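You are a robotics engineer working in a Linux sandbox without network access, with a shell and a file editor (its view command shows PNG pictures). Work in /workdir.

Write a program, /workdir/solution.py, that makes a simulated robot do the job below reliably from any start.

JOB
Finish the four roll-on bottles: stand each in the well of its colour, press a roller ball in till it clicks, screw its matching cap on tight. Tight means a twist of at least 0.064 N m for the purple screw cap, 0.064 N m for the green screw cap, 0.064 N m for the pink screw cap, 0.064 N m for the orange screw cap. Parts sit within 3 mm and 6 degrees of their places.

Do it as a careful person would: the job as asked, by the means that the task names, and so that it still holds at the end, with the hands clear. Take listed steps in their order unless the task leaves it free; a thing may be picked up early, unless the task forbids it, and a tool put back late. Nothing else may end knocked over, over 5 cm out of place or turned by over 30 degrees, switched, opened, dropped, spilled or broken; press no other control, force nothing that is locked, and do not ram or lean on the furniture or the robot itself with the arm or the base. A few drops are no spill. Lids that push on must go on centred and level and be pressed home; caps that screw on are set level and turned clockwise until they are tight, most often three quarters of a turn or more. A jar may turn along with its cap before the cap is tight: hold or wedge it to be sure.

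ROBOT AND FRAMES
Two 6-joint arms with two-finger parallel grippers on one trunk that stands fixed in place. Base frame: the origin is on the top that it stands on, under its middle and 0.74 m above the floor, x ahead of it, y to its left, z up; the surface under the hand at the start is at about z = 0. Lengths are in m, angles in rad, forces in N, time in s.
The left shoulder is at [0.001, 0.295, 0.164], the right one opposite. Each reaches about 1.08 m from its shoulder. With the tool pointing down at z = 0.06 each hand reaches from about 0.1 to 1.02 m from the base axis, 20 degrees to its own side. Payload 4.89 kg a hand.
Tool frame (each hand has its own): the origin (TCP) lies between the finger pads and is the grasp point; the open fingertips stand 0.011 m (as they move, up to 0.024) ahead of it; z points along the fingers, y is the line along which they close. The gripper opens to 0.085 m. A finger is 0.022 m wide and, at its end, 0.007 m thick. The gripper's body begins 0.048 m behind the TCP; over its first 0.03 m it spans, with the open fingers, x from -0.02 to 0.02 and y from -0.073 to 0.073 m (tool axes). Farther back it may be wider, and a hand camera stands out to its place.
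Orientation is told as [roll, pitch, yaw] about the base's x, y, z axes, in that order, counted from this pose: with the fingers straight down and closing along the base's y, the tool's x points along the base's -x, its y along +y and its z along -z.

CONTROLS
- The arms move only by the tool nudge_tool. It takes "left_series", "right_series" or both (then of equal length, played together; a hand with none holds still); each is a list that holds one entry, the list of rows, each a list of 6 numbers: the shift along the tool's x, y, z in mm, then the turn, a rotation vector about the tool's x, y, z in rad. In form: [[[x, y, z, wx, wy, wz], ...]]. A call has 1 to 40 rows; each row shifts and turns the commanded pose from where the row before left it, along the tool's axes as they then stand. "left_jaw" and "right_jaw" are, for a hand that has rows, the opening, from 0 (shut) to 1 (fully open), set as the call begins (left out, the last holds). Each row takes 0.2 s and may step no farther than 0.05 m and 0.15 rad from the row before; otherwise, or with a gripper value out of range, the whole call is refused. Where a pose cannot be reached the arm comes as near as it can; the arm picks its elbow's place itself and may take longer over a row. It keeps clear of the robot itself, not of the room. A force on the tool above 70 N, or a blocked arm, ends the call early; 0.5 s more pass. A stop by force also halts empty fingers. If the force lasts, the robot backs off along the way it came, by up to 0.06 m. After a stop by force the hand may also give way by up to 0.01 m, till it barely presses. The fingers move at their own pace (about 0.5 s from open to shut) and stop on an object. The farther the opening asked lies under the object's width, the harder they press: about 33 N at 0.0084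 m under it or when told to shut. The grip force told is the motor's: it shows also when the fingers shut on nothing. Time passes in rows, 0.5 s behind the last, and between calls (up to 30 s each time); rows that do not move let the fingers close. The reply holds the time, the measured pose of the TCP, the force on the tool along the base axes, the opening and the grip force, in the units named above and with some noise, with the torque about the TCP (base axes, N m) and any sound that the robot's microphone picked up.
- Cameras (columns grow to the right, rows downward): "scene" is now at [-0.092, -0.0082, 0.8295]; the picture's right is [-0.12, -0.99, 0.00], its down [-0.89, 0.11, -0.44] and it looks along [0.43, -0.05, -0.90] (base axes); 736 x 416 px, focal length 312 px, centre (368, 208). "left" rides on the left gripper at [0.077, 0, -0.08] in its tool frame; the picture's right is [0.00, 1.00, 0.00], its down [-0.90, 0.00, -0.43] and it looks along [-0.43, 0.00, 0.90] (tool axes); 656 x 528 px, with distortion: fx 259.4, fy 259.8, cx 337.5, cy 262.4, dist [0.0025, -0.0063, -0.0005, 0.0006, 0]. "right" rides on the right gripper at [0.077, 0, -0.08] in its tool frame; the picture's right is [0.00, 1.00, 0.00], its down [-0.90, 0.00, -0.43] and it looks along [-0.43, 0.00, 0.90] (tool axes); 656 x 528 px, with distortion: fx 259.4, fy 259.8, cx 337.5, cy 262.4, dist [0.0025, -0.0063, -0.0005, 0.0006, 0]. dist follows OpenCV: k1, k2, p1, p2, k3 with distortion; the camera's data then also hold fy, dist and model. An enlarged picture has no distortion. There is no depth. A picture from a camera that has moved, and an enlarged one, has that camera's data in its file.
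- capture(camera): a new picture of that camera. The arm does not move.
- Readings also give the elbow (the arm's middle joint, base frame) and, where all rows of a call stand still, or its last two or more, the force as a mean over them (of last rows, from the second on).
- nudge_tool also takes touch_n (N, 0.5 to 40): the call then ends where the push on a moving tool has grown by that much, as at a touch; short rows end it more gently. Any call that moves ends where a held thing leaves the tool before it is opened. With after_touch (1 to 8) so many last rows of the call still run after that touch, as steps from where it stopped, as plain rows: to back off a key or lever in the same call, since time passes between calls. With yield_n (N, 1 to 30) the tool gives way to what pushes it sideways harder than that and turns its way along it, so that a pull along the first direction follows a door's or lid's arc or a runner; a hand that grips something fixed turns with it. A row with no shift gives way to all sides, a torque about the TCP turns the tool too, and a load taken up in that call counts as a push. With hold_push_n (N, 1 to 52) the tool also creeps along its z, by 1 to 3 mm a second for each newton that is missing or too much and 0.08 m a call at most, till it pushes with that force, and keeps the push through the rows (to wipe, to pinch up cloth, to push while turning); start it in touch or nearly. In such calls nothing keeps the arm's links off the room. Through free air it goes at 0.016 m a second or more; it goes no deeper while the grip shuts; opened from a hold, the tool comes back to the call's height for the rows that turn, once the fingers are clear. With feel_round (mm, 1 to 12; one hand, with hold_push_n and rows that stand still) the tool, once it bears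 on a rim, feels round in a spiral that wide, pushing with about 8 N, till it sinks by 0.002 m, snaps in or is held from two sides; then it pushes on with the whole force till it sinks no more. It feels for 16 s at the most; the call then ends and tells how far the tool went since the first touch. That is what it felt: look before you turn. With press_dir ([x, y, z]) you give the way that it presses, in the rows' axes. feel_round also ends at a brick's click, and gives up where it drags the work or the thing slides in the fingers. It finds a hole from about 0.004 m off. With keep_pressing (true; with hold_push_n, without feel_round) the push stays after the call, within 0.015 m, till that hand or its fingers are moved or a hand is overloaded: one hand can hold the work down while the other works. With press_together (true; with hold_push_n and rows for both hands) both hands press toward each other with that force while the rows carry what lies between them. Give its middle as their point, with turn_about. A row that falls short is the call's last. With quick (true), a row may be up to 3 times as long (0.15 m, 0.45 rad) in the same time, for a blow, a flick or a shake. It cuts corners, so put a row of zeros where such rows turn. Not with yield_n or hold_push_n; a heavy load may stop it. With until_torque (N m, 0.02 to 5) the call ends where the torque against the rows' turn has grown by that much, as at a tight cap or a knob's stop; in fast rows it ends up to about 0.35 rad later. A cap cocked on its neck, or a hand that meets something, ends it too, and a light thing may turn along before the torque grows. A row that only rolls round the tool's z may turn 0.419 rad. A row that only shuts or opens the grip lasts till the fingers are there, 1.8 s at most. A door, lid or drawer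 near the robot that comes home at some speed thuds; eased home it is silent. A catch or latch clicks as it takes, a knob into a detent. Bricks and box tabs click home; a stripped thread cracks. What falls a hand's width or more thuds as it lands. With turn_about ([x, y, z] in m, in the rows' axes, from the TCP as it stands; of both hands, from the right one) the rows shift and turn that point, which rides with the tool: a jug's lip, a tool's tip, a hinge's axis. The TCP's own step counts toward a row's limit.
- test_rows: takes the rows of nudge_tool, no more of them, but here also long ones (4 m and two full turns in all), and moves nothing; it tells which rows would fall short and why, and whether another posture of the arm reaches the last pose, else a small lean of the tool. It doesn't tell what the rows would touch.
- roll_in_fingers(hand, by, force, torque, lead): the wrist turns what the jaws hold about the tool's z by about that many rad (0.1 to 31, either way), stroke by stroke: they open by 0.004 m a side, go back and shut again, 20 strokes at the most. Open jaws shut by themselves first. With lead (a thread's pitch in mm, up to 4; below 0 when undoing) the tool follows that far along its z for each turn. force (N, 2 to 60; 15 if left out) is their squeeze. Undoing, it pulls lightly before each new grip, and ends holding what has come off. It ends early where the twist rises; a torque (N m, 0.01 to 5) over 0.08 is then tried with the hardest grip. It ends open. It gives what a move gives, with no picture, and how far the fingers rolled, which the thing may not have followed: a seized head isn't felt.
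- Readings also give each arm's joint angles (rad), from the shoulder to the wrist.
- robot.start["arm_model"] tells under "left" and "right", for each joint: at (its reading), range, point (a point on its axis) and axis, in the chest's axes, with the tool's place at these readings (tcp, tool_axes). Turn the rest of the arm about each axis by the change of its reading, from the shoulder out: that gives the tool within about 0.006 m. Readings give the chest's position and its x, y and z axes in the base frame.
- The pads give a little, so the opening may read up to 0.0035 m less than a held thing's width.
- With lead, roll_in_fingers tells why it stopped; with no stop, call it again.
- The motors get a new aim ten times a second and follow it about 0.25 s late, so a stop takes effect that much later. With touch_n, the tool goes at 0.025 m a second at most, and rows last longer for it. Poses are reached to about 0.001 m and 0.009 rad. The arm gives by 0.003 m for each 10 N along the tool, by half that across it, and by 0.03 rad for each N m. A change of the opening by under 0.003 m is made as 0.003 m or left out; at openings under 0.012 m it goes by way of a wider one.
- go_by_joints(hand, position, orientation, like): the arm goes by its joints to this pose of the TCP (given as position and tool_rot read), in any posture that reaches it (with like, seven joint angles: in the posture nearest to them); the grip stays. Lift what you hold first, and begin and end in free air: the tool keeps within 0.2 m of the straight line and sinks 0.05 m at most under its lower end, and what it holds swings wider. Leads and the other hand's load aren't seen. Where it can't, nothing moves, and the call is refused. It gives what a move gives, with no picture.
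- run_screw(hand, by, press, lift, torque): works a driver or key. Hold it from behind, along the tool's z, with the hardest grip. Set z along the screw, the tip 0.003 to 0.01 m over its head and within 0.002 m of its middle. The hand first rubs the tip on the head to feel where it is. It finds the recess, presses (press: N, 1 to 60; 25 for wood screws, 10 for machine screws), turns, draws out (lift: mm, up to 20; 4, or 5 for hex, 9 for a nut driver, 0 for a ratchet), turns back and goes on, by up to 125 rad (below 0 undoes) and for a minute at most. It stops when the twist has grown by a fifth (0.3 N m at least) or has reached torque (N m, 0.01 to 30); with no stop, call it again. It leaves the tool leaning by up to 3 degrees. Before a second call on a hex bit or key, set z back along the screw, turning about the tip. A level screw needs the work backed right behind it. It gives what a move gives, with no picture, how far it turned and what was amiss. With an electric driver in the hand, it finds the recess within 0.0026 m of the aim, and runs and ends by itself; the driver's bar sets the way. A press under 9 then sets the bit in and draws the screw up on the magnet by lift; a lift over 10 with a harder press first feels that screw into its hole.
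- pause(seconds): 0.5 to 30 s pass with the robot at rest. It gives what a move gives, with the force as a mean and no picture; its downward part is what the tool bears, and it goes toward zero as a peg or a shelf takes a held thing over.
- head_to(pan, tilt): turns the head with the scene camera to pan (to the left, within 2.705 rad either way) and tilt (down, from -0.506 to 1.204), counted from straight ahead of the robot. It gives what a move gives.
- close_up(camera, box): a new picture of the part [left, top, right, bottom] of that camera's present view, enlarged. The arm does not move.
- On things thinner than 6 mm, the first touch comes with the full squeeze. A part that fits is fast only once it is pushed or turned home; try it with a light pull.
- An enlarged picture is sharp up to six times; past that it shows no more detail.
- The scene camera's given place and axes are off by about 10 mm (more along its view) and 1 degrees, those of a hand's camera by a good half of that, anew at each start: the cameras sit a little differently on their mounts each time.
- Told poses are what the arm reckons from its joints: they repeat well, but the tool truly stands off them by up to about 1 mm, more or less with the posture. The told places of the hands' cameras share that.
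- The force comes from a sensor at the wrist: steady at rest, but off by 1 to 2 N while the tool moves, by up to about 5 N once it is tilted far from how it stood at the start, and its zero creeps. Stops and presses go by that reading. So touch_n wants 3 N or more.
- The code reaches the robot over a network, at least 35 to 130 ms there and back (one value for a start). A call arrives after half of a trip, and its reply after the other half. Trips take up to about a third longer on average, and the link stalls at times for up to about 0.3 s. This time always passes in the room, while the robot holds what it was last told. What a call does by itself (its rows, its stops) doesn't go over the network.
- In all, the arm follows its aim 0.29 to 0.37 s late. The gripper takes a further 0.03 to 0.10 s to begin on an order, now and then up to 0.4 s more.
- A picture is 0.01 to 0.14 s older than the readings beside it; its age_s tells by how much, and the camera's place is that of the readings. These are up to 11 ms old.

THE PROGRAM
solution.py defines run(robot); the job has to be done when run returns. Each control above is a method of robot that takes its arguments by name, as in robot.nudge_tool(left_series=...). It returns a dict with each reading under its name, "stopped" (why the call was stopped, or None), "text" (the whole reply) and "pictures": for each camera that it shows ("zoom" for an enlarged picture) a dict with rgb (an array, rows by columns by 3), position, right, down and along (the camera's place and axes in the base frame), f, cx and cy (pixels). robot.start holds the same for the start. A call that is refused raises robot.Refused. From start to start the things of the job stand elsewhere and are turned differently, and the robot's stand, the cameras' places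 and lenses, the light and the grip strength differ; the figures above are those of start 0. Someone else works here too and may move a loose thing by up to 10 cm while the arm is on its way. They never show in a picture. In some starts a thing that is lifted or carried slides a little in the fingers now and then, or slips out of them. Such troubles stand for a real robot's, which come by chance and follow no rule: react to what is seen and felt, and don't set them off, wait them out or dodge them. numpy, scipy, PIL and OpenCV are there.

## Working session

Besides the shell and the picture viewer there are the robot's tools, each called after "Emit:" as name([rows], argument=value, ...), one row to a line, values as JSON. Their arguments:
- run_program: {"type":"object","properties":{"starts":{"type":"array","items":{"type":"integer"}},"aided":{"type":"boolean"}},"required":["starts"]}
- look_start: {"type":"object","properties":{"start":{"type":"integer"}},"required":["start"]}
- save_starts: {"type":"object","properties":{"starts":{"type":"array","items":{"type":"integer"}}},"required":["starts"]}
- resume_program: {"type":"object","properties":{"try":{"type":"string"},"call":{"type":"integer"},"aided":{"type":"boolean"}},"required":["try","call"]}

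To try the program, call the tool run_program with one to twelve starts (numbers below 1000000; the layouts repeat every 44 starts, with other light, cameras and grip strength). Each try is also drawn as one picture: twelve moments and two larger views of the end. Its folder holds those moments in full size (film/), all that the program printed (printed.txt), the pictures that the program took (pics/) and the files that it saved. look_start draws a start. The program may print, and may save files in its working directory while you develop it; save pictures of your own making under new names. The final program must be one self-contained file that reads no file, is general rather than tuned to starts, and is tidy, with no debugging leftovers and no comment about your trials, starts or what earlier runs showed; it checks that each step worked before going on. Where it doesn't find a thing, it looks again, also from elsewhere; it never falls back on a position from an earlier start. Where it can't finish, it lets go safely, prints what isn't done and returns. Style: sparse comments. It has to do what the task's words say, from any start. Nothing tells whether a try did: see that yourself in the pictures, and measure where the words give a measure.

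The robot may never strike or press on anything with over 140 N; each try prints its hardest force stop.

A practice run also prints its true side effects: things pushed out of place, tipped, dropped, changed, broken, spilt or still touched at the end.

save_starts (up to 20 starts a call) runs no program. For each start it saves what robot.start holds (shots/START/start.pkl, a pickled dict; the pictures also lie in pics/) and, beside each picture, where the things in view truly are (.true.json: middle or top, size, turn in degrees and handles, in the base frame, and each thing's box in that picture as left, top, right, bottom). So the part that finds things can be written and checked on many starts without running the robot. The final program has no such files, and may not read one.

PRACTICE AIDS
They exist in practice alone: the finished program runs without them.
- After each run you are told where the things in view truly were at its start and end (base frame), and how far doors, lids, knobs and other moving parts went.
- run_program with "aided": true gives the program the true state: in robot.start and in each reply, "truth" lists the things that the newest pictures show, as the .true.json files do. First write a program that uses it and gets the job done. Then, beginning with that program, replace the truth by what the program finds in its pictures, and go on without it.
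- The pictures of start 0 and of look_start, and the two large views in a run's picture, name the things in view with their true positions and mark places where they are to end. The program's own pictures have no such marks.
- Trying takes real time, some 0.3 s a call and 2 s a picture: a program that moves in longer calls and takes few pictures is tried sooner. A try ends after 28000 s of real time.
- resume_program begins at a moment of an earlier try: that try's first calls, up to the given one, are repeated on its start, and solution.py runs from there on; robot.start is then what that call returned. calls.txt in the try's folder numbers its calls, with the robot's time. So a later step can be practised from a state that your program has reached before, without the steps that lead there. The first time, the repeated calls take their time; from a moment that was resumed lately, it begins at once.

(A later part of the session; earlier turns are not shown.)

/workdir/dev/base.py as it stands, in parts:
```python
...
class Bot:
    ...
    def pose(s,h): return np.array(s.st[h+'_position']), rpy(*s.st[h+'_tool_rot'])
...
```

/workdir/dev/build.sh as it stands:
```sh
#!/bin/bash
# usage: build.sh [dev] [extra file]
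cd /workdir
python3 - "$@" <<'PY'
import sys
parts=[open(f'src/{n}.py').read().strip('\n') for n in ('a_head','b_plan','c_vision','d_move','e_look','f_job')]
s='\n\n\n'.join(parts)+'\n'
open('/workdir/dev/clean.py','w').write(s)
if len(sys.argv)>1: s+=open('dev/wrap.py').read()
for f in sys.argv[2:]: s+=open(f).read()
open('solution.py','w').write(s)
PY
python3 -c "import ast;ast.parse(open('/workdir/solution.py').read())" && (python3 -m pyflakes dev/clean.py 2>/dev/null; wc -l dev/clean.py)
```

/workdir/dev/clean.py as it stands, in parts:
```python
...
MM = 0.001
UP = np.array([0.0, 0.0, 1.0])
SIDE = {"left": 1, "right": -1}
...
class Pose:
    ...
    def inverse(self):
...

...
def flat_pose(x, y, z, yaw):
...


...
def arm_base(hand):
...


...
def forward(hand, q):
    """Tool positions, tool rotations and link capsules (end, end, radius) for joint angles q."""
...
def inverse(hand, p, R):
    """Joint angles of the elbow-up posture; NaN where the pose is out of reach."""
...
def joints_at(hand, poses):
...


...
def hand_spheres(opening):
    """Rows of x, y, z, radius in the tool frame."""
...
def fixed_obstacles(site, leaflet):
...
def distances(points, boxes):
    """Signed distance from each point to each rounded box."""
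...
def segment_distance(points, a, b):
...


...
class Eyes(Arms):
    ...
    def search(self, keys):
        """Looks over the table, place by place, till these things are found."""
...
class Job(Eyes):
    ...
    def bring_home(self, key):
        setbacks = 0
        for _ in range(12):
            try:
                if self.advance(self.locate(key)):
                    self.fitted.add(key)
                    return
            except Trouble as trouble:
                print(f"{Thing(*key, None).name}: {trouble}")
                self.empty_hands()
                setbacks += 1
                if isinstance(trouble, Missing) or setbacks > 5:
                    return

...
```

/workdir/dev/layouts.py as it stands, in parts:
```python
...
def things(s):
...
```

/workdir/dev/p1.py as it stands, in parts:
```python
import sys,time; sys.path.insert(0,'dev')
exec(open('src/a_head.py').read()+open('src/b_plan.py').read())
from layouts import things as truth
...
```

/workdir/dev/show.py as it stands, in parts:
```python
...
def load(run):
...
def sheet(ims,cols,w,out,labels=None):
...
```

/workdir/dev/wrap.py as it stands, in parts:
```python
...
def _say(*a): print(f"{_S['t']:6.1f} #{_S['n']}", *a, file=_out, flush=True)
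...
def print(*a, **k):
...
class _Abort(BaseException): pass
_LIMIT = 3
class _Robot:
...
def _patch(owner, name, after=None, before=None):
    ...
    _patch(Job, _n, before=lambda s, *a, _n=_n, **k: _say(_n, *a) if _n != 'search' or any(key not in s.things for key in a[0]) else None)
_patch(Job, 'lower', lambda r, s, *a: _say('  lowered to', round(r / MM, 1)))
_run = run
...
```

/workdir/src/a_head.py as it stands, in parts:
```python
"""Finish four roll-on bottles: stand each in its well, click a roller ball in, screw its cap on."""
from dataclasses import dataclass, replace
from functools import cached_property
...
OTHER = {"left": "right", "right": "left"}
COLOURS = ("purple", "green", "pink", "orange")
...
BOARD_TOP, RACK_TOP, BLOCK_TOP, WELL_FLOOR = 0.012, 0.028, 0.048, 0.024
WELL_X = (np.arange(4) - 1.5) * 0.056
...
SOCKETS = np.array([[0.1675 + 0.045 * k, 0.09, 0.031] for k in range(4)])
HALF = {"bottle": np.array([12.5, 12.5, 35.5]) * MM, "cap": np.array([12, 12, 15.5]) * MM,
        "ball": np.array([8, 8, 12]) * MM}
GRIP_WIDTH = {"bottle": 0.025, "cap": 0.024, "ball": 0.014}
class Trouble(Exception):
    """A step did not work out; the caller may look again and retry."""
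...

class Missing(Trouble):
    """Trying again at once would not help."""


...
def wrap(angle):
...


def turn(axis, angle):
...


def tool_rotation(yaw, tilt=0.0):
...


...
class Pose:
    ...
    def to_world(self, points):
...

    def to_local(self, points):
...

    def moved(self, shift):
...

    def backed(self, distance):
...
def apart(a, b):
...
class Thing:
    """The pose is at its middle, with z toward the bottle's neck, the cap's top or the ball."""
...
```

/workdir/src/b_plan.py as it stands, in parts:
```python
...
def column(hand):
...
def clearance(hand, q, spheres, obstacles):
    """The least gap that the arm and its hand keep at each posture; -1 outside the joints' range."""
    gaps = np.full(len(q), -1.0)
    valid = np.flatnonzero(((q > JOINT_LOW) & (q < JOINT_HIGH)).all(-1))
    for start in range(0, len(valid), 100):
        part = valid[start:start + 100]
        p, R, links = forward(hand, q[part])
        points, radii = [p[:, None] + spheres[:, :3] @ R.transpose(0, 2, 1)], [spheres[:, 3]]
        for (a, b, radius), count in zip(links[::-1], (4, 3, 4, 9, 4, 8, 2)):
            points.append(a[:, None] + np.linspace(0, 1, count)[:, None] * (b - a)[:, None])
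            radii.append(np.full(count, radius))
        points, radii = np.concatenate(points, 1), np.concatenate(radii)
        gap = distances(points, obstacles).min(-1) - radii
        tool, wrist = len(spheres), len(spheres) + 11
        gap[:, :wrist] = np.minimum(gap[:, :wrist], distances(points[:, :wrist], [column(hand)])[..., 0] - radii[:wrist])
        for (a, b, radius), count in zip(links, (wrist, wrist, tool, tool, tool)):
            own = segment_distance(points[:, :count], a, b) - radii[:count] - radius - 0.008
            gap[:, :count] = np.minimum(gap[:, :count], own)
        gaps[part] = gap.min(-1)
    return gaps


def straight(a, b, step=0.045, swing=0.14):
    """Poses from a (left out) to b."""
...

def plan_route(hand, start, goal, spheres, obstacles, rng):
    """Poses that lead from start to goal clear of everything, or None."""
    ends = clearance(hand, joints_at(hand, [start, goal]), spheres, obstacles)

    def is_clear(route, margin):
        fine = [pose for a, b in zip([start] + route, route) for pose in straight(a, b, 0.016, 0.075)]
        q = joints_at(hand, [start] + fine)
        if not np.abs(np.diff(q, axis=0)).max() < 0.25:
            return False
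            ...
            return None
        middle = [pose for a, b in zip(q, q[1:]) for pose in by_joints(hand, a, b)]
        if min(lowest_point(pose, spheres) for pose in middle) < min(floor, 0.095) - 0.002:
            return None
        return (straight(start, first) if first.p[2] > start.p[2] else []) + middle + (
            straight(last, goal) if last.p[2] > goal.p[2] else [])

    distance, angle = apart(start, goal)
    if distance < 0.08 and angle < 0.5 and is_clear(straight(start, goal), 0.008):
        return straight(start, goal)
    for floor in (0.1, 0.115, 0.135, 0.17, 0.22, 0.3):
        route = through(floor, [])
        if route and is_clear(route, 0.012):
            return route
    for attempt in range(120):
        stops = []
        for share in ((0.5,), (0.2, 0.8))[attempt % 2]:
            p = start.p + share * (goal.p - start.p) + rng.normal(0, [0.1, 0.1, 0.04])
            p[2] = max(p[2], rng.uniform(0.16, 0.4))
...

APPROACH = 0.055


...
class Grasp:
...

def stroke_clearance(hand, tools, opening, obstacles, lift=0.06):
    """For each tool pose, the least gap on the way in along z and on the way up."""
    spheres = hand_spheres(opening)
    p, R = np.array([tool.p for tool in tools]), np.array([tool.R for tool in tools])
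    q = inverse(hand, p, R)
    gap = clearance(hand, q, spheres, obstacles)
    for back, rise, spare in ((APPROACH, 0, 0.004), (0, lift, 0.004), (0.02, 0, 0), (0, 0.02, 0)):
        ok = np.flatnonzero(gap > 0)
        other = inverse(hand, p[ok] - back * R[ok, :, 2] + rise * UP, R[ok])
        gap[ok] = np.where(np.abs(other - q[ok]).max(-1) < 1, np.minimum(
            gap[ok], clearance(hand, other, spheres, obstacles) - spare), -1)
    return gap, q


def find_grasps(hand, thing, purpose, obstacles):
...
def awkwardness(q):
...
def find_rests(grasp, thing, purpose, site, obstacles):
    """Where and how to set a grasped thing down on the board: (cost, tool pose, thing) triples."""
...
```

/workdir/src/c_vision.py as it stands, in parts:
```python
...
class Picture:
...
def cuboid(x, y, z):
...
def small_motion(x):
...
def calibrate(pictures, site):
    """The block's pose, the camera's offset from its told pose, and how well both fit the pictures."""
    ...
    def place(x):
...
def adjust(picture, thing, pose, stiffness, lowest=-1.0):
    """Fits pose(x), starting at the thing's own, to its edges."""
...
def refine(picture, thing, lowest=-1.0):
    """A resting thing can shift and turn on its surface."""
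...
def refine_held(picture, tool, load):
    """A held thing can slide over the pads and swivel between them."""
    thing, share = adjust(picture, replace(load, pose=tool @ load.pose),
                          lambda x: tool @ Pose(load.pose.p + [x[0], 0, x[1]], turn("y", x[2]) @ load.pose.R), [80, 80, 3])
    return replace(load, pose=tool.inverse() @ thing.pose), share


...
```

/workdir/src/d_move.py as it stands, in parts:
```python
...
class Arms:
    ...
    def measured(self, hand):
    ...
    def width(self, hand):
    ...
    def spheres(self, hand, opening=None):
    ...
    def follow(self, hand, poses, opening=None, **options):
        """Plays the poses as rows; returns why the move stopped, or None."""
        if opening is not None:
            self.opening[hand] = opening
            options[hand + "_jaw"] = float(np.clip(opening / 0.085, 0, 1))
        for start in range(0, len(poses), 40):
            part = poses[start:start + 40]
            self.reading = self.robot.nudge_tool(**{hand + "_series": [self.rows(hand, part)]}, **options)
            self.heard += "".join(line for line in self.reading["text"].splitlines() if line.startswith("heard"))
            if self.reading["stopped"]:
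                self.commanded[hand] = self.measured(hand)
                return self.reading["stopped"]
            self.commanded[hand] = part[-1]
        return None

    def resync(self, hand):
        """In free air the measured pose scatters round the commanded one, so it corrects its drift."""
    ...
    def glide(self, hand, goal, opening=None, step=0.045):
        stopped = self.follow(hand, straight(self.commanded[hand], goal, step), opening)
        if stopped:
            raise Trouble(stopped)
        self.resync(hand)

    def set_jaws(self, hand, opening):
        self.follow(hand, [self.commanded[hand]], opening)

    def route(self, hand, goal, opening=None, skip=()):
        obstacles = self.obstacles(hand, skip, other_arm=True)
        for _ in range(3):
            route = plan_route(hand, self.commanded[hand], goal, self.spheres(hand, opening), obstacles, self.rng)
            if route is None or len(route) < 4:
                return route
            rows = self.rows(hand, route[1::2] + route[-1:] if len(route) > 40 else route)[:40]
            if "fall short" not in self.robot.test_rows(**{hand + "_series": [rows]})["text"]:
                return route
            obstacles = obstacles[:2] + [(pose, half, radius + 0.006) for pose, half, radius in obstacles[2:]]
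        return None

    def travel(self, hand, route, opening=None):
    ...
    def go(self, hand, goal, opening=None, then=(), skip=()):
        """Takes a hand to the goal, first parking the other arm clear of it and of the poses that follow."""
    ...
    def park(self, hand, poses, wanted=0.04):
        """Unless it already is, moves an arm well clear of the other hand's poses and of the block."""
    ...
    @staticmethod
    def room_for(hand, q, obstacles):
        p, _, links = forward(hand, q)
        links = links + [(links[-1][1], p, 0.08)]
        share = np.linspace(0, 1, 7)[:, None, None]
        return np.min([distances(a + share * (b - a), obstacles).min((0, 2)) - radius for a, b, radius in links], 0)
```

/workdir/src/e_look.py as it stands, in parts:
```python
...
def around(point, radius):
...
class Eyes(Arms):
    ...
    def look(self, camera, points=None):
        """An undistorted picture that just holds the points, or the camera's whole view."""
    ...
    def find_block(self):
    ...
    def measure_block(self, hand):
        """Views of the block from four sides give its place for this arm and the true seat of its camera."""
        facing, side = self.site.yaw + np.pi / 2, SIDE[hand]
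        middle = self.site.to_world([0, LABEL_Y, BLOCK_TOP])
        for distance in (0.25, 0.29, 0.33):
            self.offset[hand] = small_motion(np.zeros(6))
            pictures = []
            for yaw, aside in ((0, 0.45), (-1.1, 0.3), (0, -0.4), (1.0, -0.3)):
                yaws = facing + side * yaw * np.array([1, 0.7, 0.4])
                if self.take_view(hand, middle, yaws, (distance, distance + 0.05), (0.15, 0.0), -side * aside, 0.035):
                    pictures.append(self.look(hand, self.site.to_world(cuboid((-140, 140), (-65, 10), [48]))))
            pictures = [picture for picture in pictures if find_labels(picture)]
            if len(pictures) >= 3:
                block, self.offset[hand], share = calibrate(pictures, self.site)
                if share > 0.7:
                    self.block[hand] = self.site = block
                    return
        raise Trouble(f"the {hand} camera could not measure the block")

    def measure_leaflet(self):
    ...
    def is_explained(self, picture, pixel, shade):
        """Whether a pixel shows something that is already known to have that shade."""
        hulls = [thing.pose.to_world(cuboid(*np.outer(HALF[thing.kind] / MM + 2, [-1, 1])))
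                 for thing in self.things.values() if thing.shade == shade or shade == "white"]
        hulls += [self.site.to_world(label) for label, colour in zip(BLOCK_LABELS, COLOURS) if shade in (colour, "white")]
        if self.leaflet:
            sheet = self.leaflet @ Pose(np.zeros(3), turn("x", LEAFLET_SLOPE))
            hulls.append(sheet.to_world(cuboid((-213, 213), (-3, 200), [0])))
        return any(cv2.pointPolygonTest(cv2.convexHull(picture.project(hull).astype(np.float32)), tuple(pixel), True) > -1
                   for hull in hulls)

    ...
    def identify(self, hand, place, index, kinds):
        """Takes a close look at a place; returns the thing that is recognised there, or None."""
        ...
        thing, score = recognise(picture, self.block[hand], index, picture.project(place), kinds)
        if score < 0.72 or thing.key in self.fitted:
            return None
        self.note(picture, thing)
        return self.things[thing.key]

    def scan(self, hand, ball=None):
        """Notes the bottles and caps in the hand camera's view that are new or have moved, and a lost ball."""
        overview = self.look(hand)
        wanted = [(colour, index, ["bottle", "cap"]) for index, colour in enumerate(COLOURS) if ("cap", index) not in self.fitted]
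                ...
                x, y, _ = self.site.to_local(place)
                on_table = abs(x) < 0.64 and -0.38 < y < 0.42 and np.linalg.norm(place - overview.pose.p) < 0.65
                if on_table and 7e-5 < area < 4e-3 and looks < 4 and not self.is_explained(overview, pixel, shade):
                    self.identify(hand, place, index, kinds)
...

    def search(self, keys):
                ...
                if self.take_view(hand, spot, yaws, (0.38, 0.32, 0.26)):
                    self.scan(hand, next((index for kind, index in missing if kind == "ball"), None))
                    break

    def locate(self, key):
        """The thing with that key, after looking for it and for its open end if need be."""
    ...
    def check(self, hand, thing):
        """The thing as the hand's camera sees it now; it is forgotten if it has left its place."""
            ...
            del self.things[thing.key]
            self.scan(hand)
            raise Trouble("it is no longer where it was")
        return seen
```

```bash
cd /workdir; cat > dev/b2.py <<'E'
import sys,re,pickle; sys.path.insert(0,'/workdir/dev')
from clean import *
np.set_printoptions(suppress=True,precision=3,linewidth=200)
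O=pickle.load(open('runs/021_start1/x1.pkl','rb'))
print(O[0][2], len(O[0][1]))
from collections import Counter
print(Counter(w for o in O for w in set(re.findall(r'row \d+: ([^;]*);',o[2]))))
F=[o for o in O if 'fall short' in o[2]]
for o in F[1:4]: print(len(o[1]),o[2][:400])
S=[]
for hand,route,text in O:
    m=re.search(r'fall short: rows? (\d+)',text); first=int(m.group(1))-1 if m else len(route)
    for k,(p,R) in enumerate(route[:first+1]):
        S.append((hand,p,R,k==first,k==len(route)-1,text))
pickle.dump(S,open('dev/S.pkl','wb')); print(len(S),sum(s[3] for s in S),sum(s[3] and s[4] for s in S))
for s in [s for s in S if s[3]][:24]:
    print(s[0][0],s[1],s[2][:,2].round(1),joints_at(s[0],[Pose(s[1],s[2])])[0].round(2),s[4],re.search(r'row \d+: ([^;]*;[^;]*);',s[5]).group(1)[14:])
E
python3 dev/b2.py
```

```text
every row is in reach 14
Counter({"the arm would meet the robot's body": 67, 'the arm would meet the other arm': 50})
17 left hand would fall short: row 13, 14, 15, 16, 17 (row 13: the arm would meet the other arm; short by 0.033 m and 0.087 rad; no clear posture reaches the last pose from here; it does with the tool turned by [-0.209, -0.297, -0.384] rad about the base axes)
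18 left hand would fall short: row 16, 17 (row 16: the arm would meet the other arm; short by 0.037 m and 0.035 rad; no clear posture reaches the last pose from here)
28 left hand would fall short: row 27, 28 (row 27: the arm would meet the robot's body; short by 0.006 m and 0.0 rad; no clear posture reaches the last pose from here; it does with the tool turned by [-0.332, -0.14, 0.384] rad about the base axes)
11340 117 40
l [ 0.075 -0.196  0.165] [-0.4 -0.1 -0.9] [1.18 0.34 1.67 1.92 1.2  1.26] False meet the other arm; short by 0.027 m and 0.017 rad
l [ 0.17  -0.113  0.147] [ 0.3  0.6 -0.8] [1.31 0.53 1.42 1.37 2.01 2.29] False meet the other arm; short by 0.033 m and 0.087 rad
l [ 0.117 -0.226  0.137] [-0.3  0.2 -0.9] [1.21 0.59 1.3  1.55 1.39 0.45] False meet the other arm; short by 0.037 m and 0.035 rad
l [0.058 0.561 0.095] [-0.7 -0.3 -0.7] [-1.46 -0.41  2.66  1.78  2.24  2.25] False meet the robot's body; short by 0.006 m and 0.0 rad
l [0.26  0.245 0.122] [-0.2 -0.7 -0.7] [-0.51 -0.51  2.57  1.41  1.07  0.56] False meet the robot's body; short by 0.018 m and 0.122 rad
l [ 0.067 -0.246  0.163] [-0.7 -0.2 -0.7] [1.1  0.45 1.64 1.93 0.82 1.27] False meet the other arm; short by 0.044 m and 0.07 rad
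l [ 0.173 -0.261  0.135] [-0. -0. -1.] [ 1.21  0.53  1.44  1.97  1.57 -0.55] False meet the other arm; short by 0.004 m and 0.0 rad
l [0.062 0.193 0.046] [ 0.  0. -1.] [ 0.93 -0.58  2.78  2.21  1.57 -0.27] True meet the robot's body; short by 0.022 m and 0.0 rad
l [ 0.125 -0.231  0.155] [-0. -0. -1.] [ 1.27  0.43  1.54  1.97  1.57 -1.13] False meet the other arm; short by 0.02 m and 0.052 rad
l [0.089 0.544 0.138] [ 0.1 -0.7 -0.7] [-2.06 -0.37  2.43  1.28  1.78 -0.21] True meet the robot's body; short by 0.018 m and 0.105 rad
l [ 0.372 -0.079  0.208] [-0.2  0.1 -1. ] [0.76 0.36 1.45 1.56 1.51 0.16] False meet the other arm; short by 0.007 m and 0.017 rad
l [0.145 0.532 0.135] [-0.2 -0.3 -0.9] [-1.52 -0.73  2.53  1.47  1.8  -0.57] True meet the robot's body; short by 0.014 m and 0.035 rad
l [0.165 0.333 0.088] [ 0.1  0.7 -0.7] [ 0.76 -0.37  2.64  1.75  2.21  2.34] True meet the robot's body; short by 0.006 m and 0.0 rad
l [0.151 0.63  0.15 ] [ 0.6 -0.4 -0.7] [-2.22 -0.36  2.39  1.27  1.3  -2.87] True meet the robot's body; short by 0.004 m and 0.035 rad
l [ 0.106 -0.149  0.123] [-0. -0. -1.] [1.25 0.29 1.84 2.13 1.57 2.8 ] False meet the other arm; short by 0.005 m and 0.017 rad
l [-0.056  0.246  0.123] [-0. -0. -1.] [ 1.46 -0.87  2.63  1.76  1.57 -1.9 ] False meet the robot's body; short by 0.011 m and 0.07 rad
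l [0.107 0.62  0.123] [ 0.  0. -1.] [-2.05 -0.89  2.63  1.74  1.57  1.43] False meet the robot's body; short by 0.017 m and 0.14 rad
l [ 0.376 -0.009  0.204] [-0.2  0.4 -0.9] [0.75 0.4  1.42 1.34 1.73 1.8 ] False meet the other arm; short by 0.018 m and 0.07 rad
l [0.183 0.589 0.118] [-0.5  0.6 -0.7] [-0.75 -0.49  2.78  2.35  2.37  1.49] True meet the robot's body; short by 0.003 m and 0.0 rad
l [0.198 0.219 0.107] [-0.2 -0.3 -0.9] [-0.01 -0.69  2.61  1.67  1.28 -2.09] False meet the robot's body; short by 0.009 m and 0.07 rad
l [0.174 0.42  0.092] [-0.7 -0.2 -0.7] [-0.71 -0.32  2.54  1.45  1.82 -0.25] True meet the robot's body; short by 0.003 m and 0.017 rad
l [0.03  0.197 0.126] [-0.7  0.2 -0.7] [ 0.63 -0.37  2.45  1.36  1.31 -2.74] False meet the robot's body; short by 0.017 m and 0.105 rad
l [ 0.347 -0.153  0.181] [-0.3 -0.2 -1. ] [ 0.78  0.38  1.55  1.86  1.28 -1.38] False meet the other arm; short by 0.023 m and 0.087 rad
l [0.19  0.366 0.13 ] [ 0.   0.4 -0.9] [ 0.1  -0.95  2.66  1.68  1.97 -1.48] True meet the robot's body; short by 0.018 m and 0.087 rad
```

```bash
cd /workdir; cat > dev/b3.py <<'E'
import sys,re,pickle; sys.path.insert(0,'/workdir/dev')
from clean import *
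np.set_printoptions(suppress=True,precision=0,linewidth=200)
S=[s for s in pickle.load(open('dev/S.pkl','rb')) if not(s[3] and 'other arm' in s[5])]
sp=hand_spheres(0.085); F=[];Y=[]
for hand in SIDE:
    G=[s for s in S if s[0]==hand]; p=np.array([s[1] for s in G]);R=np.array([s[2] for s in G]); q=inverse(hand,p,R); _,_,L=forward(hand,q)
    pts=p[:,None]+sp[:,:3]@R.transpose(0,2,1)
    col=(arm_base(hand)-0.164*UP+0*p,arm_base(hand)+0.01*UP+0*p,0.078)
    def seg(l): return l[0][:,None]+np.linspace(0,1,6)[:,None]*(l[1]-l[0])[:,None]
    f=[]
    cam=sp[:,0]>0.04; fing=sp[:,2]>-0.04
    for m in (cam,fing,~cam&~fing):
        f+=[(segment_distance(pts[:,m],a,b)-sp[m,3]-r).min(1) for a,b,r in [col]+L[:2]]
    f+=[np.min([(segment_distance(seg(l),a,b)-l[2]-r).min(1) for l in L[4:]],0) for a,b,r in [col]+L[:2]]
    f+=[(segment_distance(pts,a,b)-sp[:,3]-r).min(1) for a,b,r in L[3:4]]
    f+=[(distances(pts,fixed_obstacles(flat_pose(.3,0,0,-1.6),None)[-4:]).min(-1)-sp[:,3]).min(1)]
    F.append(np.array(f).T);Y+=[s[3] for s in G]
F=np.concatenate(F)/MM;Y=np.array(Y)
names='cam-col cam-sh cam-up fin-col fin-sh fin-up body-col body-sh body-up wr-col wr-sh wr-up hand-fore pole'.split()
for k,n in enumerate(names):
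    own=F.argmin(1)==k
    print(n,'pass lowest',np.sort(F[~Y,k])[[0,2,5,10,20]],'fails',np.sort(F[Y&own,k]))
E
python3 dev/b3.py
```

```text
cam-col pass lowest [23. 28. 34. 43. 50.] fails []
cam-sh pass lowest [18. 22. 24. 29. 38.] fails [14. 18.]
cam-up pass lowest [28. 33. 36. 41. 48.] fails []
fin-col pass lowest [10. 10. 13. 16. 21.] fails [-10.  10.  10.  10.  12.  13.  15.  17.  20.]
fin-sh pass lowest [18. 19. 20. 22. 24.] fails [-0.  0.  0.  4.  5.  6.  6.  9. 10. 11. 11. 12. 12. 13. 13. 13. 13. 13. 13. 14. 14. 16. 16. 17. 17. 17. 19. 19. 20. 21. 22. 22. 22. 24. 24. 24. 26. 27. 27. 27.]
fin-up pass lowest [31. 33. 34. 36. 38.] fails []
body-col pass lowest [23. 27. 34. 38. 45.] fails []
body-sh pass lowest [27. 28. 32. 34. 37.] fails [16. 17. 22.]
body-up pass lowest [41. 42. 45. 46. 48.] fails []
wr-col pass lowest [25. 26. 32. 35. 39.] fails [14. 14. 18. 20. 21. 21.]
wr-sh pass lowest [33. 34. 39. 44. 48.] fails []
wr-up pass lowest [21. 23. 29. 32. 34.] fails [13. 14. 18. 19. 19. 21. 21.]
hand-fore pass lowest [20. 20. 20. 21. 25.] fails []
pole pass lowest [-7. -1.  3.  6. 14.] fails []
```

```bash
cd /workdir; python3 - <<'E'
def sub(p,*pairs):
    s=open(p).read()
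    for a,b in zip(pairs[::2],pairs[1::2]):
        assert s.count(a)==1,(p,a,s.count(a))
        s=s.replace(a,b)
    open(p,'w').write(s)
sub('src/b_plan.py',
'''        gap[:, :wrist] = np.minimum(gap[:, :wrist], distances(points[:, :wrist], [column(hand)])[..., 0] - radii[:wrist])
        for (a, b, radius), count in zip(links, (wrist, wrist, tool, tool, tool)):
            own = segment_distance(points[:, :count], a, b) - radii[:count] - radius - 0.008
''','''        post = np.broadcast_to(arm_base(hand), p.shape)
        own_parts = [(post - 0.164 * UP, post + 0.01 * UP, 0.078)] + links
        for (a, b, radius), count, spare in zip(own_parts, [wrist] * 3 + [tool] * 3, (0.012, 0.02, 0.016, 0.008, 0.008, 0.008)):
            own = segment_distance(points[:, :count], a, b) - radii[:count] - radius - spare
''',
'def plan_route(hand, start, goal, spheres, obstacles, rng):','def plan_route(hand, start, goal, spheres, obstacles, rng, direct=True):',
'    if distance < 0.08 and angle < 0.5 and is_clear(','    if direct and distance < 0.08 and angle < 0.5 and is_clear(',
'    for floor in (0.1, 0.115, 0.135, 0.17, 0.22, 0.3):','    for floor in (0.1, 0.115, 0.135, 0.17, 0.22, 0.3) if direct else ():')
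sub('src/c_vision.py',
'''    """A held thing can slide over the pads and swivel between them."""
    thing, share = adjust(picture, replace(load, pose=tool @ load.pose),
                          lambda x: tool @ Pose(load.pose.p + [x[0], 0, x[1]], turn("y", x[2]) @ load.pose.R), [80, 80, 3])
''','''    """A held thing can slide down between the pads."""
    thing, share = adjust(picture, replace(load, pose=tool @ load.pose), lambda x: (tool @ load.pose).moved(x[0] * UP), [50])
''')
sub('src/d_move.py',
'''            self.reading = self.robot.nudge_tool(**{hand + "_series": [self.rows(hand, part)]}, **options)
''','''            try:
                self.reading = self.robot.nudge_tool(**{hand + "_series": [self.rows(hand, part)]}, **options)
            except self.robot.Refused as refusal:
                raise Trouble(f"a move was refused: {refusal}") from refusal
''',
'''        stopped = self.follow(hand, straight(self.commanded[hand], goal, step), opening)
        if stopped:
            raise Trouble(stopped)
        self.resync(hand)

    def set_jaws(self, hand, opening):
        self.follow(hand, [self.commanded[hand]], opening)
''','''        self.travel(hand, straight(self.commanded[hand], goal, step), opening)

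    def set_jaws(self, hand, opening, rows=1):
        self.follow(hand, [self.commanded[hand]] * rows, opening)
''',
'''        for _ in range(3):
            route = plan_route(hand, self.commanded[hand], goal, self.spheres(hand, opening), obstacles, self.rng)
            if route is None or len(route) < 4:
                return route
            rows = self.rows(hand, route[1::2] + route[-1:] if len(route) > 40 else route)[:40]
            if "fall short" not in self.robot.test_rows(**{hand + "_series": [rows]})["text"]:
                return route
            obstacles = obstacles[:2] + [(pose, half, radius + 0.006) for pose, half, radius in obstacles[2:]]
        return None
''','''        for direct in (True, False, False):
            route = plan_route(hand, self.commanded[hand], goal, self.spheres(hand, opening), obstacles, self.rng, direct)
            if route is None or self.is_in_reach(hand, route):
                return route
        return None

    def is_in_reach(self, hand, route):
        sketch = route[::-int(np.ceil(len(route) / 40))][::-1]
        try:
            return "fall short" not in self.robot.test_rows(**{hand + "_series": [self.rows(hand, sketch)]})["text"]
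        except self.robot.Refused:
            return False
''')
sub('src/e_look.py',
'''        if score < 0.72 or thing.key in self.fitted:
            return None
''','''        in_socket = thing and thing.kind == "ball" and np.linalg.norm(self.site.to_world(SOCKETS) - thing.pose.p, axis=1).min() < 0.003
        if score < (0.62 if in_socket else 0.73) or thing.key in self.fitted:
            return None
''',
'''    def scan(self, hand, ball=None):
        """Notes the bottles and caps in the hand camera's view that are new or have moved, and a lost ball."""
''','''    def scan(self, hand, spot, radius, ball=None):
        """Notes the bottles and caps round a spot that are new or have moved, and a lost ball."""
''',
'''                on_table = abs(x) < 0.64 and -0.38 < y < 0.42 and np.linalg.norm(place - overview.pose.p) < 0.65
                if on_table and''','''                in_range = abs(x) < 0.64 and -0.38 < y < 0.42 and np.linalg.norm(place - spot) < radius
                if in_range and''',
'self.scan(hand, next((index','self.scan(hand, spot, 0.4, next((index',
'''            self.scan(hand)
            raise Trouble("it is no longer''','''            self.scan(hand, thing.pose.p, 0.15, thing.index if thing.kind == "ball" else None)
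            raise Trouble("it is no longer''',
'hulls.append(sheet.to_world(cuboid((-213, 213), (-3, 200), [0])))','hulls.append(sheet.to_world(cuboid((-213, 213), (-3, 300), [0])))')
E
cat > src/f_job.py <<'E'
# ---------------------------------------------------------------- the job

SEATED = {"bottle": 0.0595, "ball": 0.098, "cap": 0.098}       # height of each part's middle once it is fitted
HOVER = {"bottle": 0.034, "ball": 0.022, "cap": 0.036}
CAP_TRAVEL = 0.006
THREAD_LEAD = 0.00045                                          # m per rad
TIGHT_TWIST = 0.1                                              # well over the 0.064 N m that is asked
TOOL_GIVE = 0.0003                                             # m per N


@dataclass
class Plan:
    grasp: Grasp
    purpose: str
    cost: float


class Job(Eyes):
    def __init__(self, robot):
        super().__init__(robot)
        self.grip_width = 0.0
        self.failed_grasps = []

    def run(self):
        self.find_block()
        for hand in SIDE:
            self.measure_block(hand)
        self.measure_leaflet()
        for index, socket in enumerate(SOCKETS):
            self.things["ball", index] = Thing("ball", index, self.site @ flat_pose(*socket, 0))
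        self.search(list(product(("bottle", "cap"), range(4))))
        for _ in range(2):
            for before, kind in zip((None, *SEATED), SEATED):
                due = {(kind, index) for index in range(4) if before is None or (before, index) in self.fitted}
                for key in sorted(due - self.fitted, key=self.urgency):
                    self.bring_home(key)

    def urgency(self, key):
        """Standing things go first: they are the likeliest to be in the way."""
        return key not in self.things or self.things[key].attitude != "upright", key

    def bring_home(self, key):
        setbacks = 0
        for _ in range(14):
            try:
                if self.advance(self.locate(key)):
                    self.fitted.add(key)
                    return
            except Trouble as trouble:
                print(f"{Thing(*key, None).name}: {trouble}")
                self.empty_hands()
                setbacks += 1
                if isinstance(trouble, Missing) or setbacks > 6:
                    return

    def advance(self, thing):
        """Fits a standing thing, or else stands it up or moves it to a better place. True once it is fitted."""
        plan, thing = self.reach_for(thing)
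        hand = plan.grasp.hand
        self.pick(plan.grasp, thing)
        if plan.purpose != "seat":
            self.put_down(hand, plan.purpose)
            return False
        {"bottle": self.stand_bottle, "ball": self.press_ball, "cap": self.screw_cap}[thing.kind](hand)
        return True

    def withdraw(self):
        self.empty_hands()
        for hand in SIDE if self.site else ():
            rise = 0.2 - self.commanded[hand].p[2]
            with suppress(Trouble):
                route = rise > 0 and self.route(hand, self.commanded[hand].moved(rise * UP))
                if route:
                    self.travel(hand, route)

    # ------------------------------------------------------------ choosing a grasp

    def seat_pose(self, hand, kind, index):
        if kind == "bottle":
            return self.block[hand] @ flat_pose(WELL_X[index], 0, SEATED[kind], 0)
        bottle = self.things["bottle", index].pose
        return flat_pose(*bottle.p[:2], SEATED[kind], bottle.yaw)

    def obstacles_at_seat(self, hand, thing):
        below = [(kind, thing.index) for kind in SEATED if (kind, thing.index) in self.fitted]
        return self.obstacles(hand, below + [thing.key])

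    def seat_tools(self, hand, load, start):
        """Tool poses that hold the load in its seat, with their costs, the best first."""
        count = 4 if load.kind == "bottle" else 12
        seat = self.seat_pose(hand, load.kind, load.index)
        tools = [seat @ Pose(np.zeros(3), R) @ load.pose.inverse() for R in turn("z", np.arange(count) * 2 * np.pi / count)]
        gaps, q = stroke_clearance(hand, tools, GRIP_WIDTH[load.kind] + 0.012, self.obstacles_at_seat(hand, load))
        costs = awkwardness(q) + 0.3 * np.abs(q - joints_at(hand, [start])).max(-1) + 250 * np.maximum(0.008 - gaps, 0)
        return sorted([(cost, tool) for cost, tool, gap in zip(costs, tools, gaps) if gap > 0.0015], key=lambda pair: pair[0])

    def failures(self, grasp):
        gaps = [apart(grasp.tool, other.tool) for other in self.failed_grasps if other.hand == grasp.hand]
        return sum(distance < 0.012 and angle < 0.1 for distance, angle in gaps)

    def choose(self, thing):
        """The best way to take a thing, whichever hand it needs."""
        for purpose in ("seat" if thing.attitude == "upright" else "tip", "shift"):
            plans = []
            for hand in SIDE:
                obstacles = self.obstacles(hand, [thing.key])
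                grasps = [grasp for grasp in find_grasps(hand, thing, purpose, obstacles) if self.failures(grasp) < 2]
                for grasp in grasps:
                    distance, angle = apart(self.commanded[hand], grasp.tool.backed(APPROACH))
                    is_here = distance < 0.012 and angle < 0.2
                    grasp.cost += 1.5 * distance + 0.15 * angle - 1.5 * is_here + 3 * self.failures(grasp)
                for grasp in sorted(grasps, key=lambda grasp: grasp.cost)[:6]:
                    if purpose == "seat":
                        ends = self.seat_tools(hand, replace(thing, pose=grasp.tool.inverse() @ thing.pose), grasp.tool)
                    else:
                        ends = find_rests(grasp, thing, purpose, self.site, obstacles)
                    if ends:
                        plans.append(Plan(grasp, purpose, grasp.cost + 0.3 * ends[0][0]))
                        break
            if plans:
                return min(plans, key=lambda plan: plan.cost)
        raise Missing("neither hand can get at it")

    def reach_for(self, thing):
        """Brings a hand in front of the thing, and goes by what it sees from there."""
        looked_from = None
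        for _ in range(10):
            plan = self.choose(thing)
            hand, hover = plan.grasp.hand, plan.grasp.tool.backed(APPROACH)
            distance, angle = apart(self.commanded[hand], hover)
            if looked_from == hand and distance < 0.012 and angle < 0.2:
                if self.is_in_reach(hand, [hover, plan.grasp.tool, plan.grasp.tool.moved(LIFT * UP)]):
                    self.glide(hand, hover, plan.grasp.opening)
                    return plan, thing
                self.failed_grasps += [plan.grasp] * 2
                continue
            try:
                self.go(hand, hover, plan.grasp.opening, then=[plan.grasp.tool])
            except NoWay:
                self.failed_grasps.append(plan.grasp)
                continue
            self.scan(hand, thing.pose.p, 0.13)
            thing, looked_from = self.check(hand, self.things[thing.key]), hand
            if not thing.ends_known:
                thing, looked_from = self.locate(thing.key), None
        raise Trouble("no way to it was found")

    # ------------------------------------------------------------ taking and leaving

    def feel(self, hand, goal, force, step=0.002):
        """Moves straight toward the goal; True if the hand met something first."""
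        stopped = self.follow(hand, straight(self.commanded[hand], goal, step), touch_n=force)
        self.check_grip(hand)
        return bool(stopped)

    def check_grip(self, hand):
        if self.load[hand] and not self.is_holding(hand):
            raise Trouble("it slipped out of the fingers")

    def is_holding(self, hand):
        return -0.0038 < self.width(hand) - self.grip_width < 0.0028

    def take(self, hand, thing):
        self.opening[hand] = self.width(hand)
        held = Pose(self.measured(hand).to_local(thing.pose.p) * [1, 0, 1], self.commanded[hand].R.T @ thing.pose.R)
        self.load[hand] = replace(self.things.pop(thing.key), pose=held)
        self.glide(hand, self.commanded[hand].moved(LIFT * UP), step=0.015)
        self.check_grip(hand)

    def pick(self, grasp, thing):
        hand, hover = grasp.hand, self.commanded[grasp.hand]
        self.grip_width = grasp.width
        touched = self.feel(hand, grasp.tool, 7, 0.005)
        if not touched:
            self.set_jaws(hand, 0.0)
        if touched or not self.is_holding(hand):
            self.failed_grasps.append(grasp)
            self.set_jaws(hand, grasp.opening)
            self.glide(hand, hover, step=0.015)
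            raise Trouble("the fingers did not close round it")
        self.take(hand, thing)

    def let_go(self, hand, spare=0.014):
        """Opens, notes where the load now is, and backs away."""
        load, self.load[hand] = self.load[hand], None
        thing = self.things[load.key] = replace(load, pose=self.measured(hand) @ load.pose)
        self.last_place[load.key] = thing.pose.p
        if thing.attitude == "lying":
            self.set_jaws(hand, self.grip_width + 0.003, rows=8)       # the fingers keep it from rolling off
        self.set_jaws(hand, self.grip_width + spare)
        self.glide(hand, self.commanded[hand].backed(APPROACH), step=0.015)

    def put_down(self, hand, purpose):
        load, tool = self.load[hand], self.commanded[hand]
        grasp = Grasp(hand, tool, self.grip_width, self.grip_width, 0)
        rests = find_rests(grasp, replace(load, pose=tool @ load.pose), purpose, self.site, self.obstacles(hand))

        def next_cost(thing):
            following = "seat" if thing.attitude == "upright" else "tip"
            return min([grasp.cost for other in SIDE
                        for grasp in find_grasps(other, thing, following, self.obstacles(other))[:1]], default=20)

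        for _, rest, _ in sorted(rests[:24:3], key=lambda rest: rest[0] + next_cost(rest[2])):
            try:
                self.go(hand, rest.moved(0.05 * UP), then=[rest])
            except NoWay:
                continue
            self.glide(hand, rest.moved(0.02 * UP), step=0.015)
            self.feel(hand, rest.moved(-0.008 * UP), 4)
            return self.let_go(hand)
        raise Trouble("there is no room to set it down")

    def empty_hands(self):
        """Sets down what a hand still holds, or notes where it was lost."""
        for hand, load in self.load.items():
            for _ in range(2):
                if self.load[hand] and self.is_holding(hand):
                    with suppress(Trouble):
                        self.put_down(hand, "shift")
            if self.load[hand] and self.is_holding(hand):
                with suppress(Trouble):
                    self.feel(hand, self.commanded[hand].moved(-0.3 * UP), 4, 0.004)
                    self.let_go(hand)
            if self.load[hand]:
                self.last_place[load.key] = self.measured(hand).p
                self.load[hand] = None
                self.set_jaws(hand, 0.05)

    # ------------------------------------------------------------ fitting

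    def see_bottle(self, hand, index):
        """Measures a bottle in its well, where it has about a millimetre of play; False if it is not seen there."""
        well = self.seat_pose(hand, "bottle", index)
        bottle, share = refine(self.look(hand, around(well.p + 0.01 * UP, 0.025)), Thing("bottle", index, well),
                               BLOCK_TOP - SEATED["bottle"] + 0.004)
        distance, angle = apart(bottle.pose, well)
        if share < 0.55 or distance > 0.003 or angle > 0.12:
            return False
        self.things[bottle.key] = replace(bottle, pose=well.moved((bottle.pose.p - well.p) * MM / max(distance, MM)))
        return True

    def line_up(self, hand):
        """Holds the load above its seat, going by how it lies in the fingers now. Returns the tool's seated pose."""
        load = self.load[hand]
        for _, tool in self.seat_tools(hand, load, self.commanded[hand])[:4]:
            with suppress(NoWay):
                self.go(hand, tool.moved((HOVER[load.kind] + 0.028) * UP), then=[tool])
                break
        else:
            raise Trouble("there is no way to its well")
        self.check_grip(hand)
        now = self.measured(hand)
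        seen, share = refine_held(self.look(hand, around(now.to_world(load.pose.p), HALF[load.kind][2] + 0.004)), now, load)
        if share > 0.6 and seen.pose.p[2] - load.pose.p[2] > 0.0015:
            self.load[hand] = seen
        if load.kind != "bottle":
            self.see_bottle(hand, load.index)
        seat = self.seat_pose(hand, load.kind, load.index)
        tool = Pose(seat.p, (tool @ load.pose).R) @ self.load[hand].pose.inverse()
        self.glide(hand, tool.moved(HOVER[load.kind] * UP), step=0.015)
        return tool

    def lower(self, hand, tool, limit, force):
        """Lowers the load till it bears, which has to be no more than limit above its seat."""
        above = self.commanded[hand]
        if not self.feel(hand, tool.moved(-0.007 * UP), force) or self.measured(hand).p[2] - tool.p[2] > limit:
            self.glide(hand, above.moved(0.03 * UP), step=0.015)
            raise Misfit("it did not go into its seat")

    def stand_bottle(self, hand):
        index = self.load[hand].index
        self.lower(hand, self.line_up(hand), 0.008, 9)
        self.let_go(hand, 0.012)
        if not self.see_bottle(hand, index):
            raise Trouble("it does not stand in its well")

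    def press_ball(self, hand):
        tool = self.line_up(hand)
        self.heard = ""
        self.lower(hand, tool, 0.006, 6)
        resting = self.commanded[hand]
        for force in (28, 40, 52):
            if "snap" not in self.heard:
                pressed = resting.moved(-(force * TOOL_GIVE + MM) * UP)
                self.follow(hand, straight(self.commanded[hand], pressed, 0.002) + [pressed] * 2)
        self.glide(hand, resting, step=0.004)
        if "snap" not in self.heard:
            self.glide(hand, resting.moved(0.05 * UP), step=0.015)
            raise Misfit("it did not click")
        self.let_go(hand)

    def longest_stroke(self, hand, cap, centre):
        """The yaw at which the hand's longest free clockwise turn about the cap begins, and its length."""
        yaws = -np.arange(128) * np.pi / 32
        q = joints_at(hand, [Pose(centre, tool_rotation(yaw)) for yaw in yaws])
        runs = [0]
        for gap in clearance(hand, q, hand_spheres(0.036), self.obstacles_at_seat(hand, cap))[::-1]:
            runs.append(runs[-1] + 1 if gap > 0.004 else 0)
        return yaws[np.argmax(runs[::-1])], (max(runs) - 1) * np.pi / 32

    def roll(self, hand, angle, step, lead=0.0, rest=0, **options):
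        count = max(1, int(np.ceil(abs(angle) / step)))
        poses = [self.commanded[hand] @ Pose(lead * share * UP, turn("z", share))
                 for share in np.arange(1, count + 1) / count * angle]
        return self.follow(hand, poses + poses[-1:] * rest, **options)

    def regrip(self, hand, centre, start, angle):
        """Takes the cap anew, with the wrist that many rad clockwise from the yaw start."""
        self.set_jaws(hand, 0.036)
        yaw = self.commanded[hand].yaw + np.pi
        self.glide(hand, Pose(centre, tool_rotation(yaw)))
        self.roll(hand, angle - ((start - yaw + 0.1) % (2 * np.pi) - 0.1), 0.4)
        self.set_jaws(hand, 0.0)
        if not self.is_holding(hand):
            self.set_jaws(hand, 0.036)
            self.glide(hand, self.commanded[hand].backed(APPROACH), step=0.015)
            raise Trouble("it is not on the bottle's neck")

    def screw_cap(self, hand):
        index = self.load[hand].index
        self.lower(hand, self.line_up(hand), CAP_TRAVEL + 0.004, 4)
        seat = self.seat_pose(hand, "cap", index)
        cap = Thing("cap", index, seat.moved(CAP_TRAVEL * UP))
        self.things[cap.key], self.load[hand] = cap, None
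        centre = seat.p + 0.023 * UP
        start, length = self.longest_stroke(hand, cap, centre)
        length -= 0.45
        self.park(OTHER[hand], [Pose(centre, tool_rotation(yaw)) for yaw in np.arange(6)])
        strokes, sunk, tight = 0, 0.0, False
        while not tight and strokes * length < 24:
            self.regrip(hand, centre - min(sunk, 0.003) * UP, start, 0.0)
            height = self.measured(hand).p[2]
            if self.roll(hand, length, 0.25, THREAD_LEAD, until_torque=0.12):
                self.roll(hand, 0.3, 0.1, rest=3)
                tight = self.reading[hand + "_ft_torque"][2] > TIGHT_TWIST
            strokes, sunk = strokes + 1, sunk + height - self.measured(hand).p[2]
        if tight and sunk > CAP_TRAVEL / 2:
            self.things[cap.key] = replace(cap, pose=seat)
            self.set_jaws(hand, 0.036)
            self.glide(hand, self.commanded[hand].backed(APPROACH), step=0.015)
            return
        for _ in range(min(strokes, int(np.ceil(15 / length)))):
            self.regrip(hand, centre, start, length)
            self.roll(hand, -length, 0.25, THREAD_LEAD / 2)
        self.take(hand, cap)
        raise Misfit("it did not run down its thread")


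def run(robot):
    job = Job(robot)
    try:
        job.run()
    except Trouble as trouble:
        print(trouble)
    job.withdraw()
    steps = {"bottle": "stand in its well", "ball": "have its roller ball clicked in", "cap": "have its cap on tight"}
    for index, kind in product(range(4), steps):
        if (kind, index) not in job.fitted:
            print(f"Not done: the {COLOURS[index]} bottle does not {steps[kind]}.")
E
python3 - <<'E'
def sub(p,*pairs):
    s=open(p).read()
    for a,b in zip(pairs[::2],pairs[1::2]):
        assert s.count(a)==1,(p,a,s.count(a))
        s=s.replace(a,b)
    open(p,'w').write(s)
sub('/workdir/src/a_head.py','from dataclasses import','from contextlib import suppress\nfrom dataclasses import',
'''class Missing(Trouble):''','''class Misfit(Trouble):
    """A part did not go into its seat."""


class Missing(Trouble):''')
sub('/workdir/src/b_plan.py','APPROACH = 0.055\n','APPROACH, LIFT = 0.055, 0.06\n','obstacles, lift=0.06):','obstacles):','(0, lift, 0.004)','(0, LIFT, 0.004)')
sub('/workdir/src/f_job.py','''                self.empty_hands()
                setbacks += 1
''','''                carriers = [hand for hand in SIDE if self.load[hand]]
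                self.empty_hands()
                setbacks += 1
                if isinstance(trouble, Misfit) and setbacks % 2 == 0:
                    with suppress(Trouble):
                        self.measure_block(carriers[0])
''')
sub('/workdir/src/e_look.py','''        for distance in (0.25, 0.29, 0.33):
            self.offset[hand] = small_motion(np.zeros(6))
            pictures = []
''','''        for distance in (0.25, 0.29, 0.33):
            pictures = []
''','''                block, self.offset[hand], share = calibrate(pictures, self.site)
                if share > 0.7:
                    self.block[hand] = self.site = block
''','''                block, offset, share = calibrate(pictures, self.site)
                if share > 0.7:
                    self.block[hand] = self.site = block
                    self.offset[hand] = self.offset[hand] @ offset
''')
sub('/workdir/dev/wrap.py',"_patch(Job, 'lower', lambda r, s, *a: _say('  lowered to', round(r / MM, 1)))","_patch(Job, 'lower', lambda r, s, hand, tool, *a: _say('  lowered to', round((s.measured(hand).p[2] - tool.p[2]) / MM, 1)))\ndef _b(s, hand, poses, opening=None, **k): _S['loud'] = len(poses) > 2 and poses[-1] is poses[-2] and opening is None\n_patch(Arms, 'follow', before=_b)","_LIMIT = 3","_LIMIT = 5")
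E
dev/build.sh dev
```

```text
1531 dev/clean.py
```

```bash
cd /workdir; cat > dev/sub.py <<'E'
def sub(p,*pairs):
    p='/workdir/'+p; s=open(p).read()
    for a,b in zip(pairs[::2],pairs[1::2]):
        assert s.count(a)==1,(p,a,s.count(a))
        s=s.replace(a,b)
    open(p,'w').write(s)
E
python3 - <<'E'
import sys; sys.path.insert(0,'/workdir/dev')
from sub import sub
sub('src/f_job.py',
'''    def line_up(self, hand):
        """Holds the load above its seat, going by how it lies in the fingers now. Returns the tool's seated pose."""
        load = self.load[hand]
        for _, tool in self.seat_tools(hand, load, self.commanded[hand])[:4]:
''','''    def line_up(self, hand, suits=lambda tool: True):
        """Holds the load above its seat, going by how it lies in the fingers now. Returns the tool's seated pose."""
        load = self.load[hand]
        for tool in [tool for _, tool in self.seat_tools(hand, load, self.commanded[hand]) if suits(tool)][:4]:
''',
'''        """The yaw at which the hand's longest free clockwise turn about the cap begins, and its length."""
        yaws = -np.arange(128) * np.pi / 32
        q = joints_at(hand, [Pose(centre, tool_rotation(yaw)) for yaw in yaws])
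        runs = [0]
        for gap in clearance(hand, q, hand_spheres(0.036), self.obstacles_at_seat(hand, cap))[::-1]:
            runs.append(runs[-1] + 1 if gap > 0.004 else 0)
        return yaws[np.argmax(runs[::-1])], (max(runs) - 1) * np.pi / 32
''','''        """The pose at which the hand's longest free clockwise turn about the cap begins, and its length."""
        poses = [Pose(centre, tool_rotation(-k * np.pi / 32)) for k in range(128)]
        runs = [0]
        for gap in clearance(hand, joints_at(hand, poses), hand_spheres(0.036), self.obstacles_at_seat(hand, cap))[::-1]:
            runs.append(runs[-1] + 1 if gap > 0.004 else 0)
        return poses[np.argmax(runs[:0:-1])], (max(runs) - 1) * np.pi / 32
''',
'''    def regrip(self, hand, centre, start, angle):
        """Takes the cap anew, with the wrist that many rad clockwise from the yaw start."""
        self.set_jaws(hand, 0.036)
        yaw = self.commanded[hand].yaw + np.pi
        self.glide(hand, Pose(centre, tool_rotation(yaw)))
        self.roll(hand, angle - ((start - yaw + 0.1) % (2 * np.pi) - 0.1), 0.4)
''','''    def regrip(self, hand, start, angle):
        """Takes the cap anew, with the wrist that many rad clockwise from the pose start."""
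        self.set_jaws(hand, 0.036)
        now = clockwise(start, self.commanded[hand])
        self.glide(hand, start @ flat_pose(0, 0, 0, now))
        self.roll(hand, angle - now, 0.4)
''',
'''        self.lower(hand, self.line_up(hand), CAP_TRAVEL + 0.004, 4)
        seat = self.seat_pose(hand, "cap", index)
        cap = Thing("cap", index, seat.moved(CAP_TRAVEL * UP))
        self.things[cap.key], self.load[hand] = cap, None
        centre = seat.p + 0.023 * UP
        start, length = self.longest_stroke(hand, cap, centre)
        length -= 0.45
        self.park(OTHER[hand], [Pose(centre, tool_rotation(yaw)) for yaw in np.arange(6)])
        strokes, sunk, tight = 0, 0.0, False
        while not tight and strokes * length < 24:
            self.regrip(hand, centre - min(sunk, 0.003) * UP, start, 0.0)
''','''        start, length = self.longest_stroke(hand, self.load[hand], self.seat_pose(hand, "cap", index).p + CAP_GRIP * UP)
        length -= 0.4
        self.park(OTHER[hand], [start @ flat_pose(0, 0, 0, angle) for angle in np.linspace(0, length, 6)])
        self.lower(hand, self.line_up(hand, lambda tool: 0 < clockwise(start, tool) < length), CAP_TRAVEL + 0.004, 4)
        seat = self.seat_pose(hand, "cap", index)
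        cap = Thing("cap", index, seat.moved(CAP_TRAVEL * UP))
        self.things[cap.key], self.load[hand] = cap, None
        start = Pose(seat.p + CAP_GRIP * UP, start.R)
        strokes, sunk, tight = 0, 0.0, False
        while not tight and strokes * length < 24:
            self.regrip(hand, start.moved(-min(sunk, 0.003) * UP), 0.0)
''',
'self.regrip(hand, centre, start, length)','self.regrip(hand, start, length)',
'CAP_TRAVEL = 0.006\n','CAP_TRAVEL, CAP_GRIP = 0.006, 0.023\n',
'''@dataclass
class Plan:''','''def clockwise(start, tool):
    return (start.yaw - tool.yaw + 0.1) % (2 * np.pi) - 0.1


@dataclass
class Plan:''')
E
dev/build.sh dev
```

```text
1534 dev/clean.py
```

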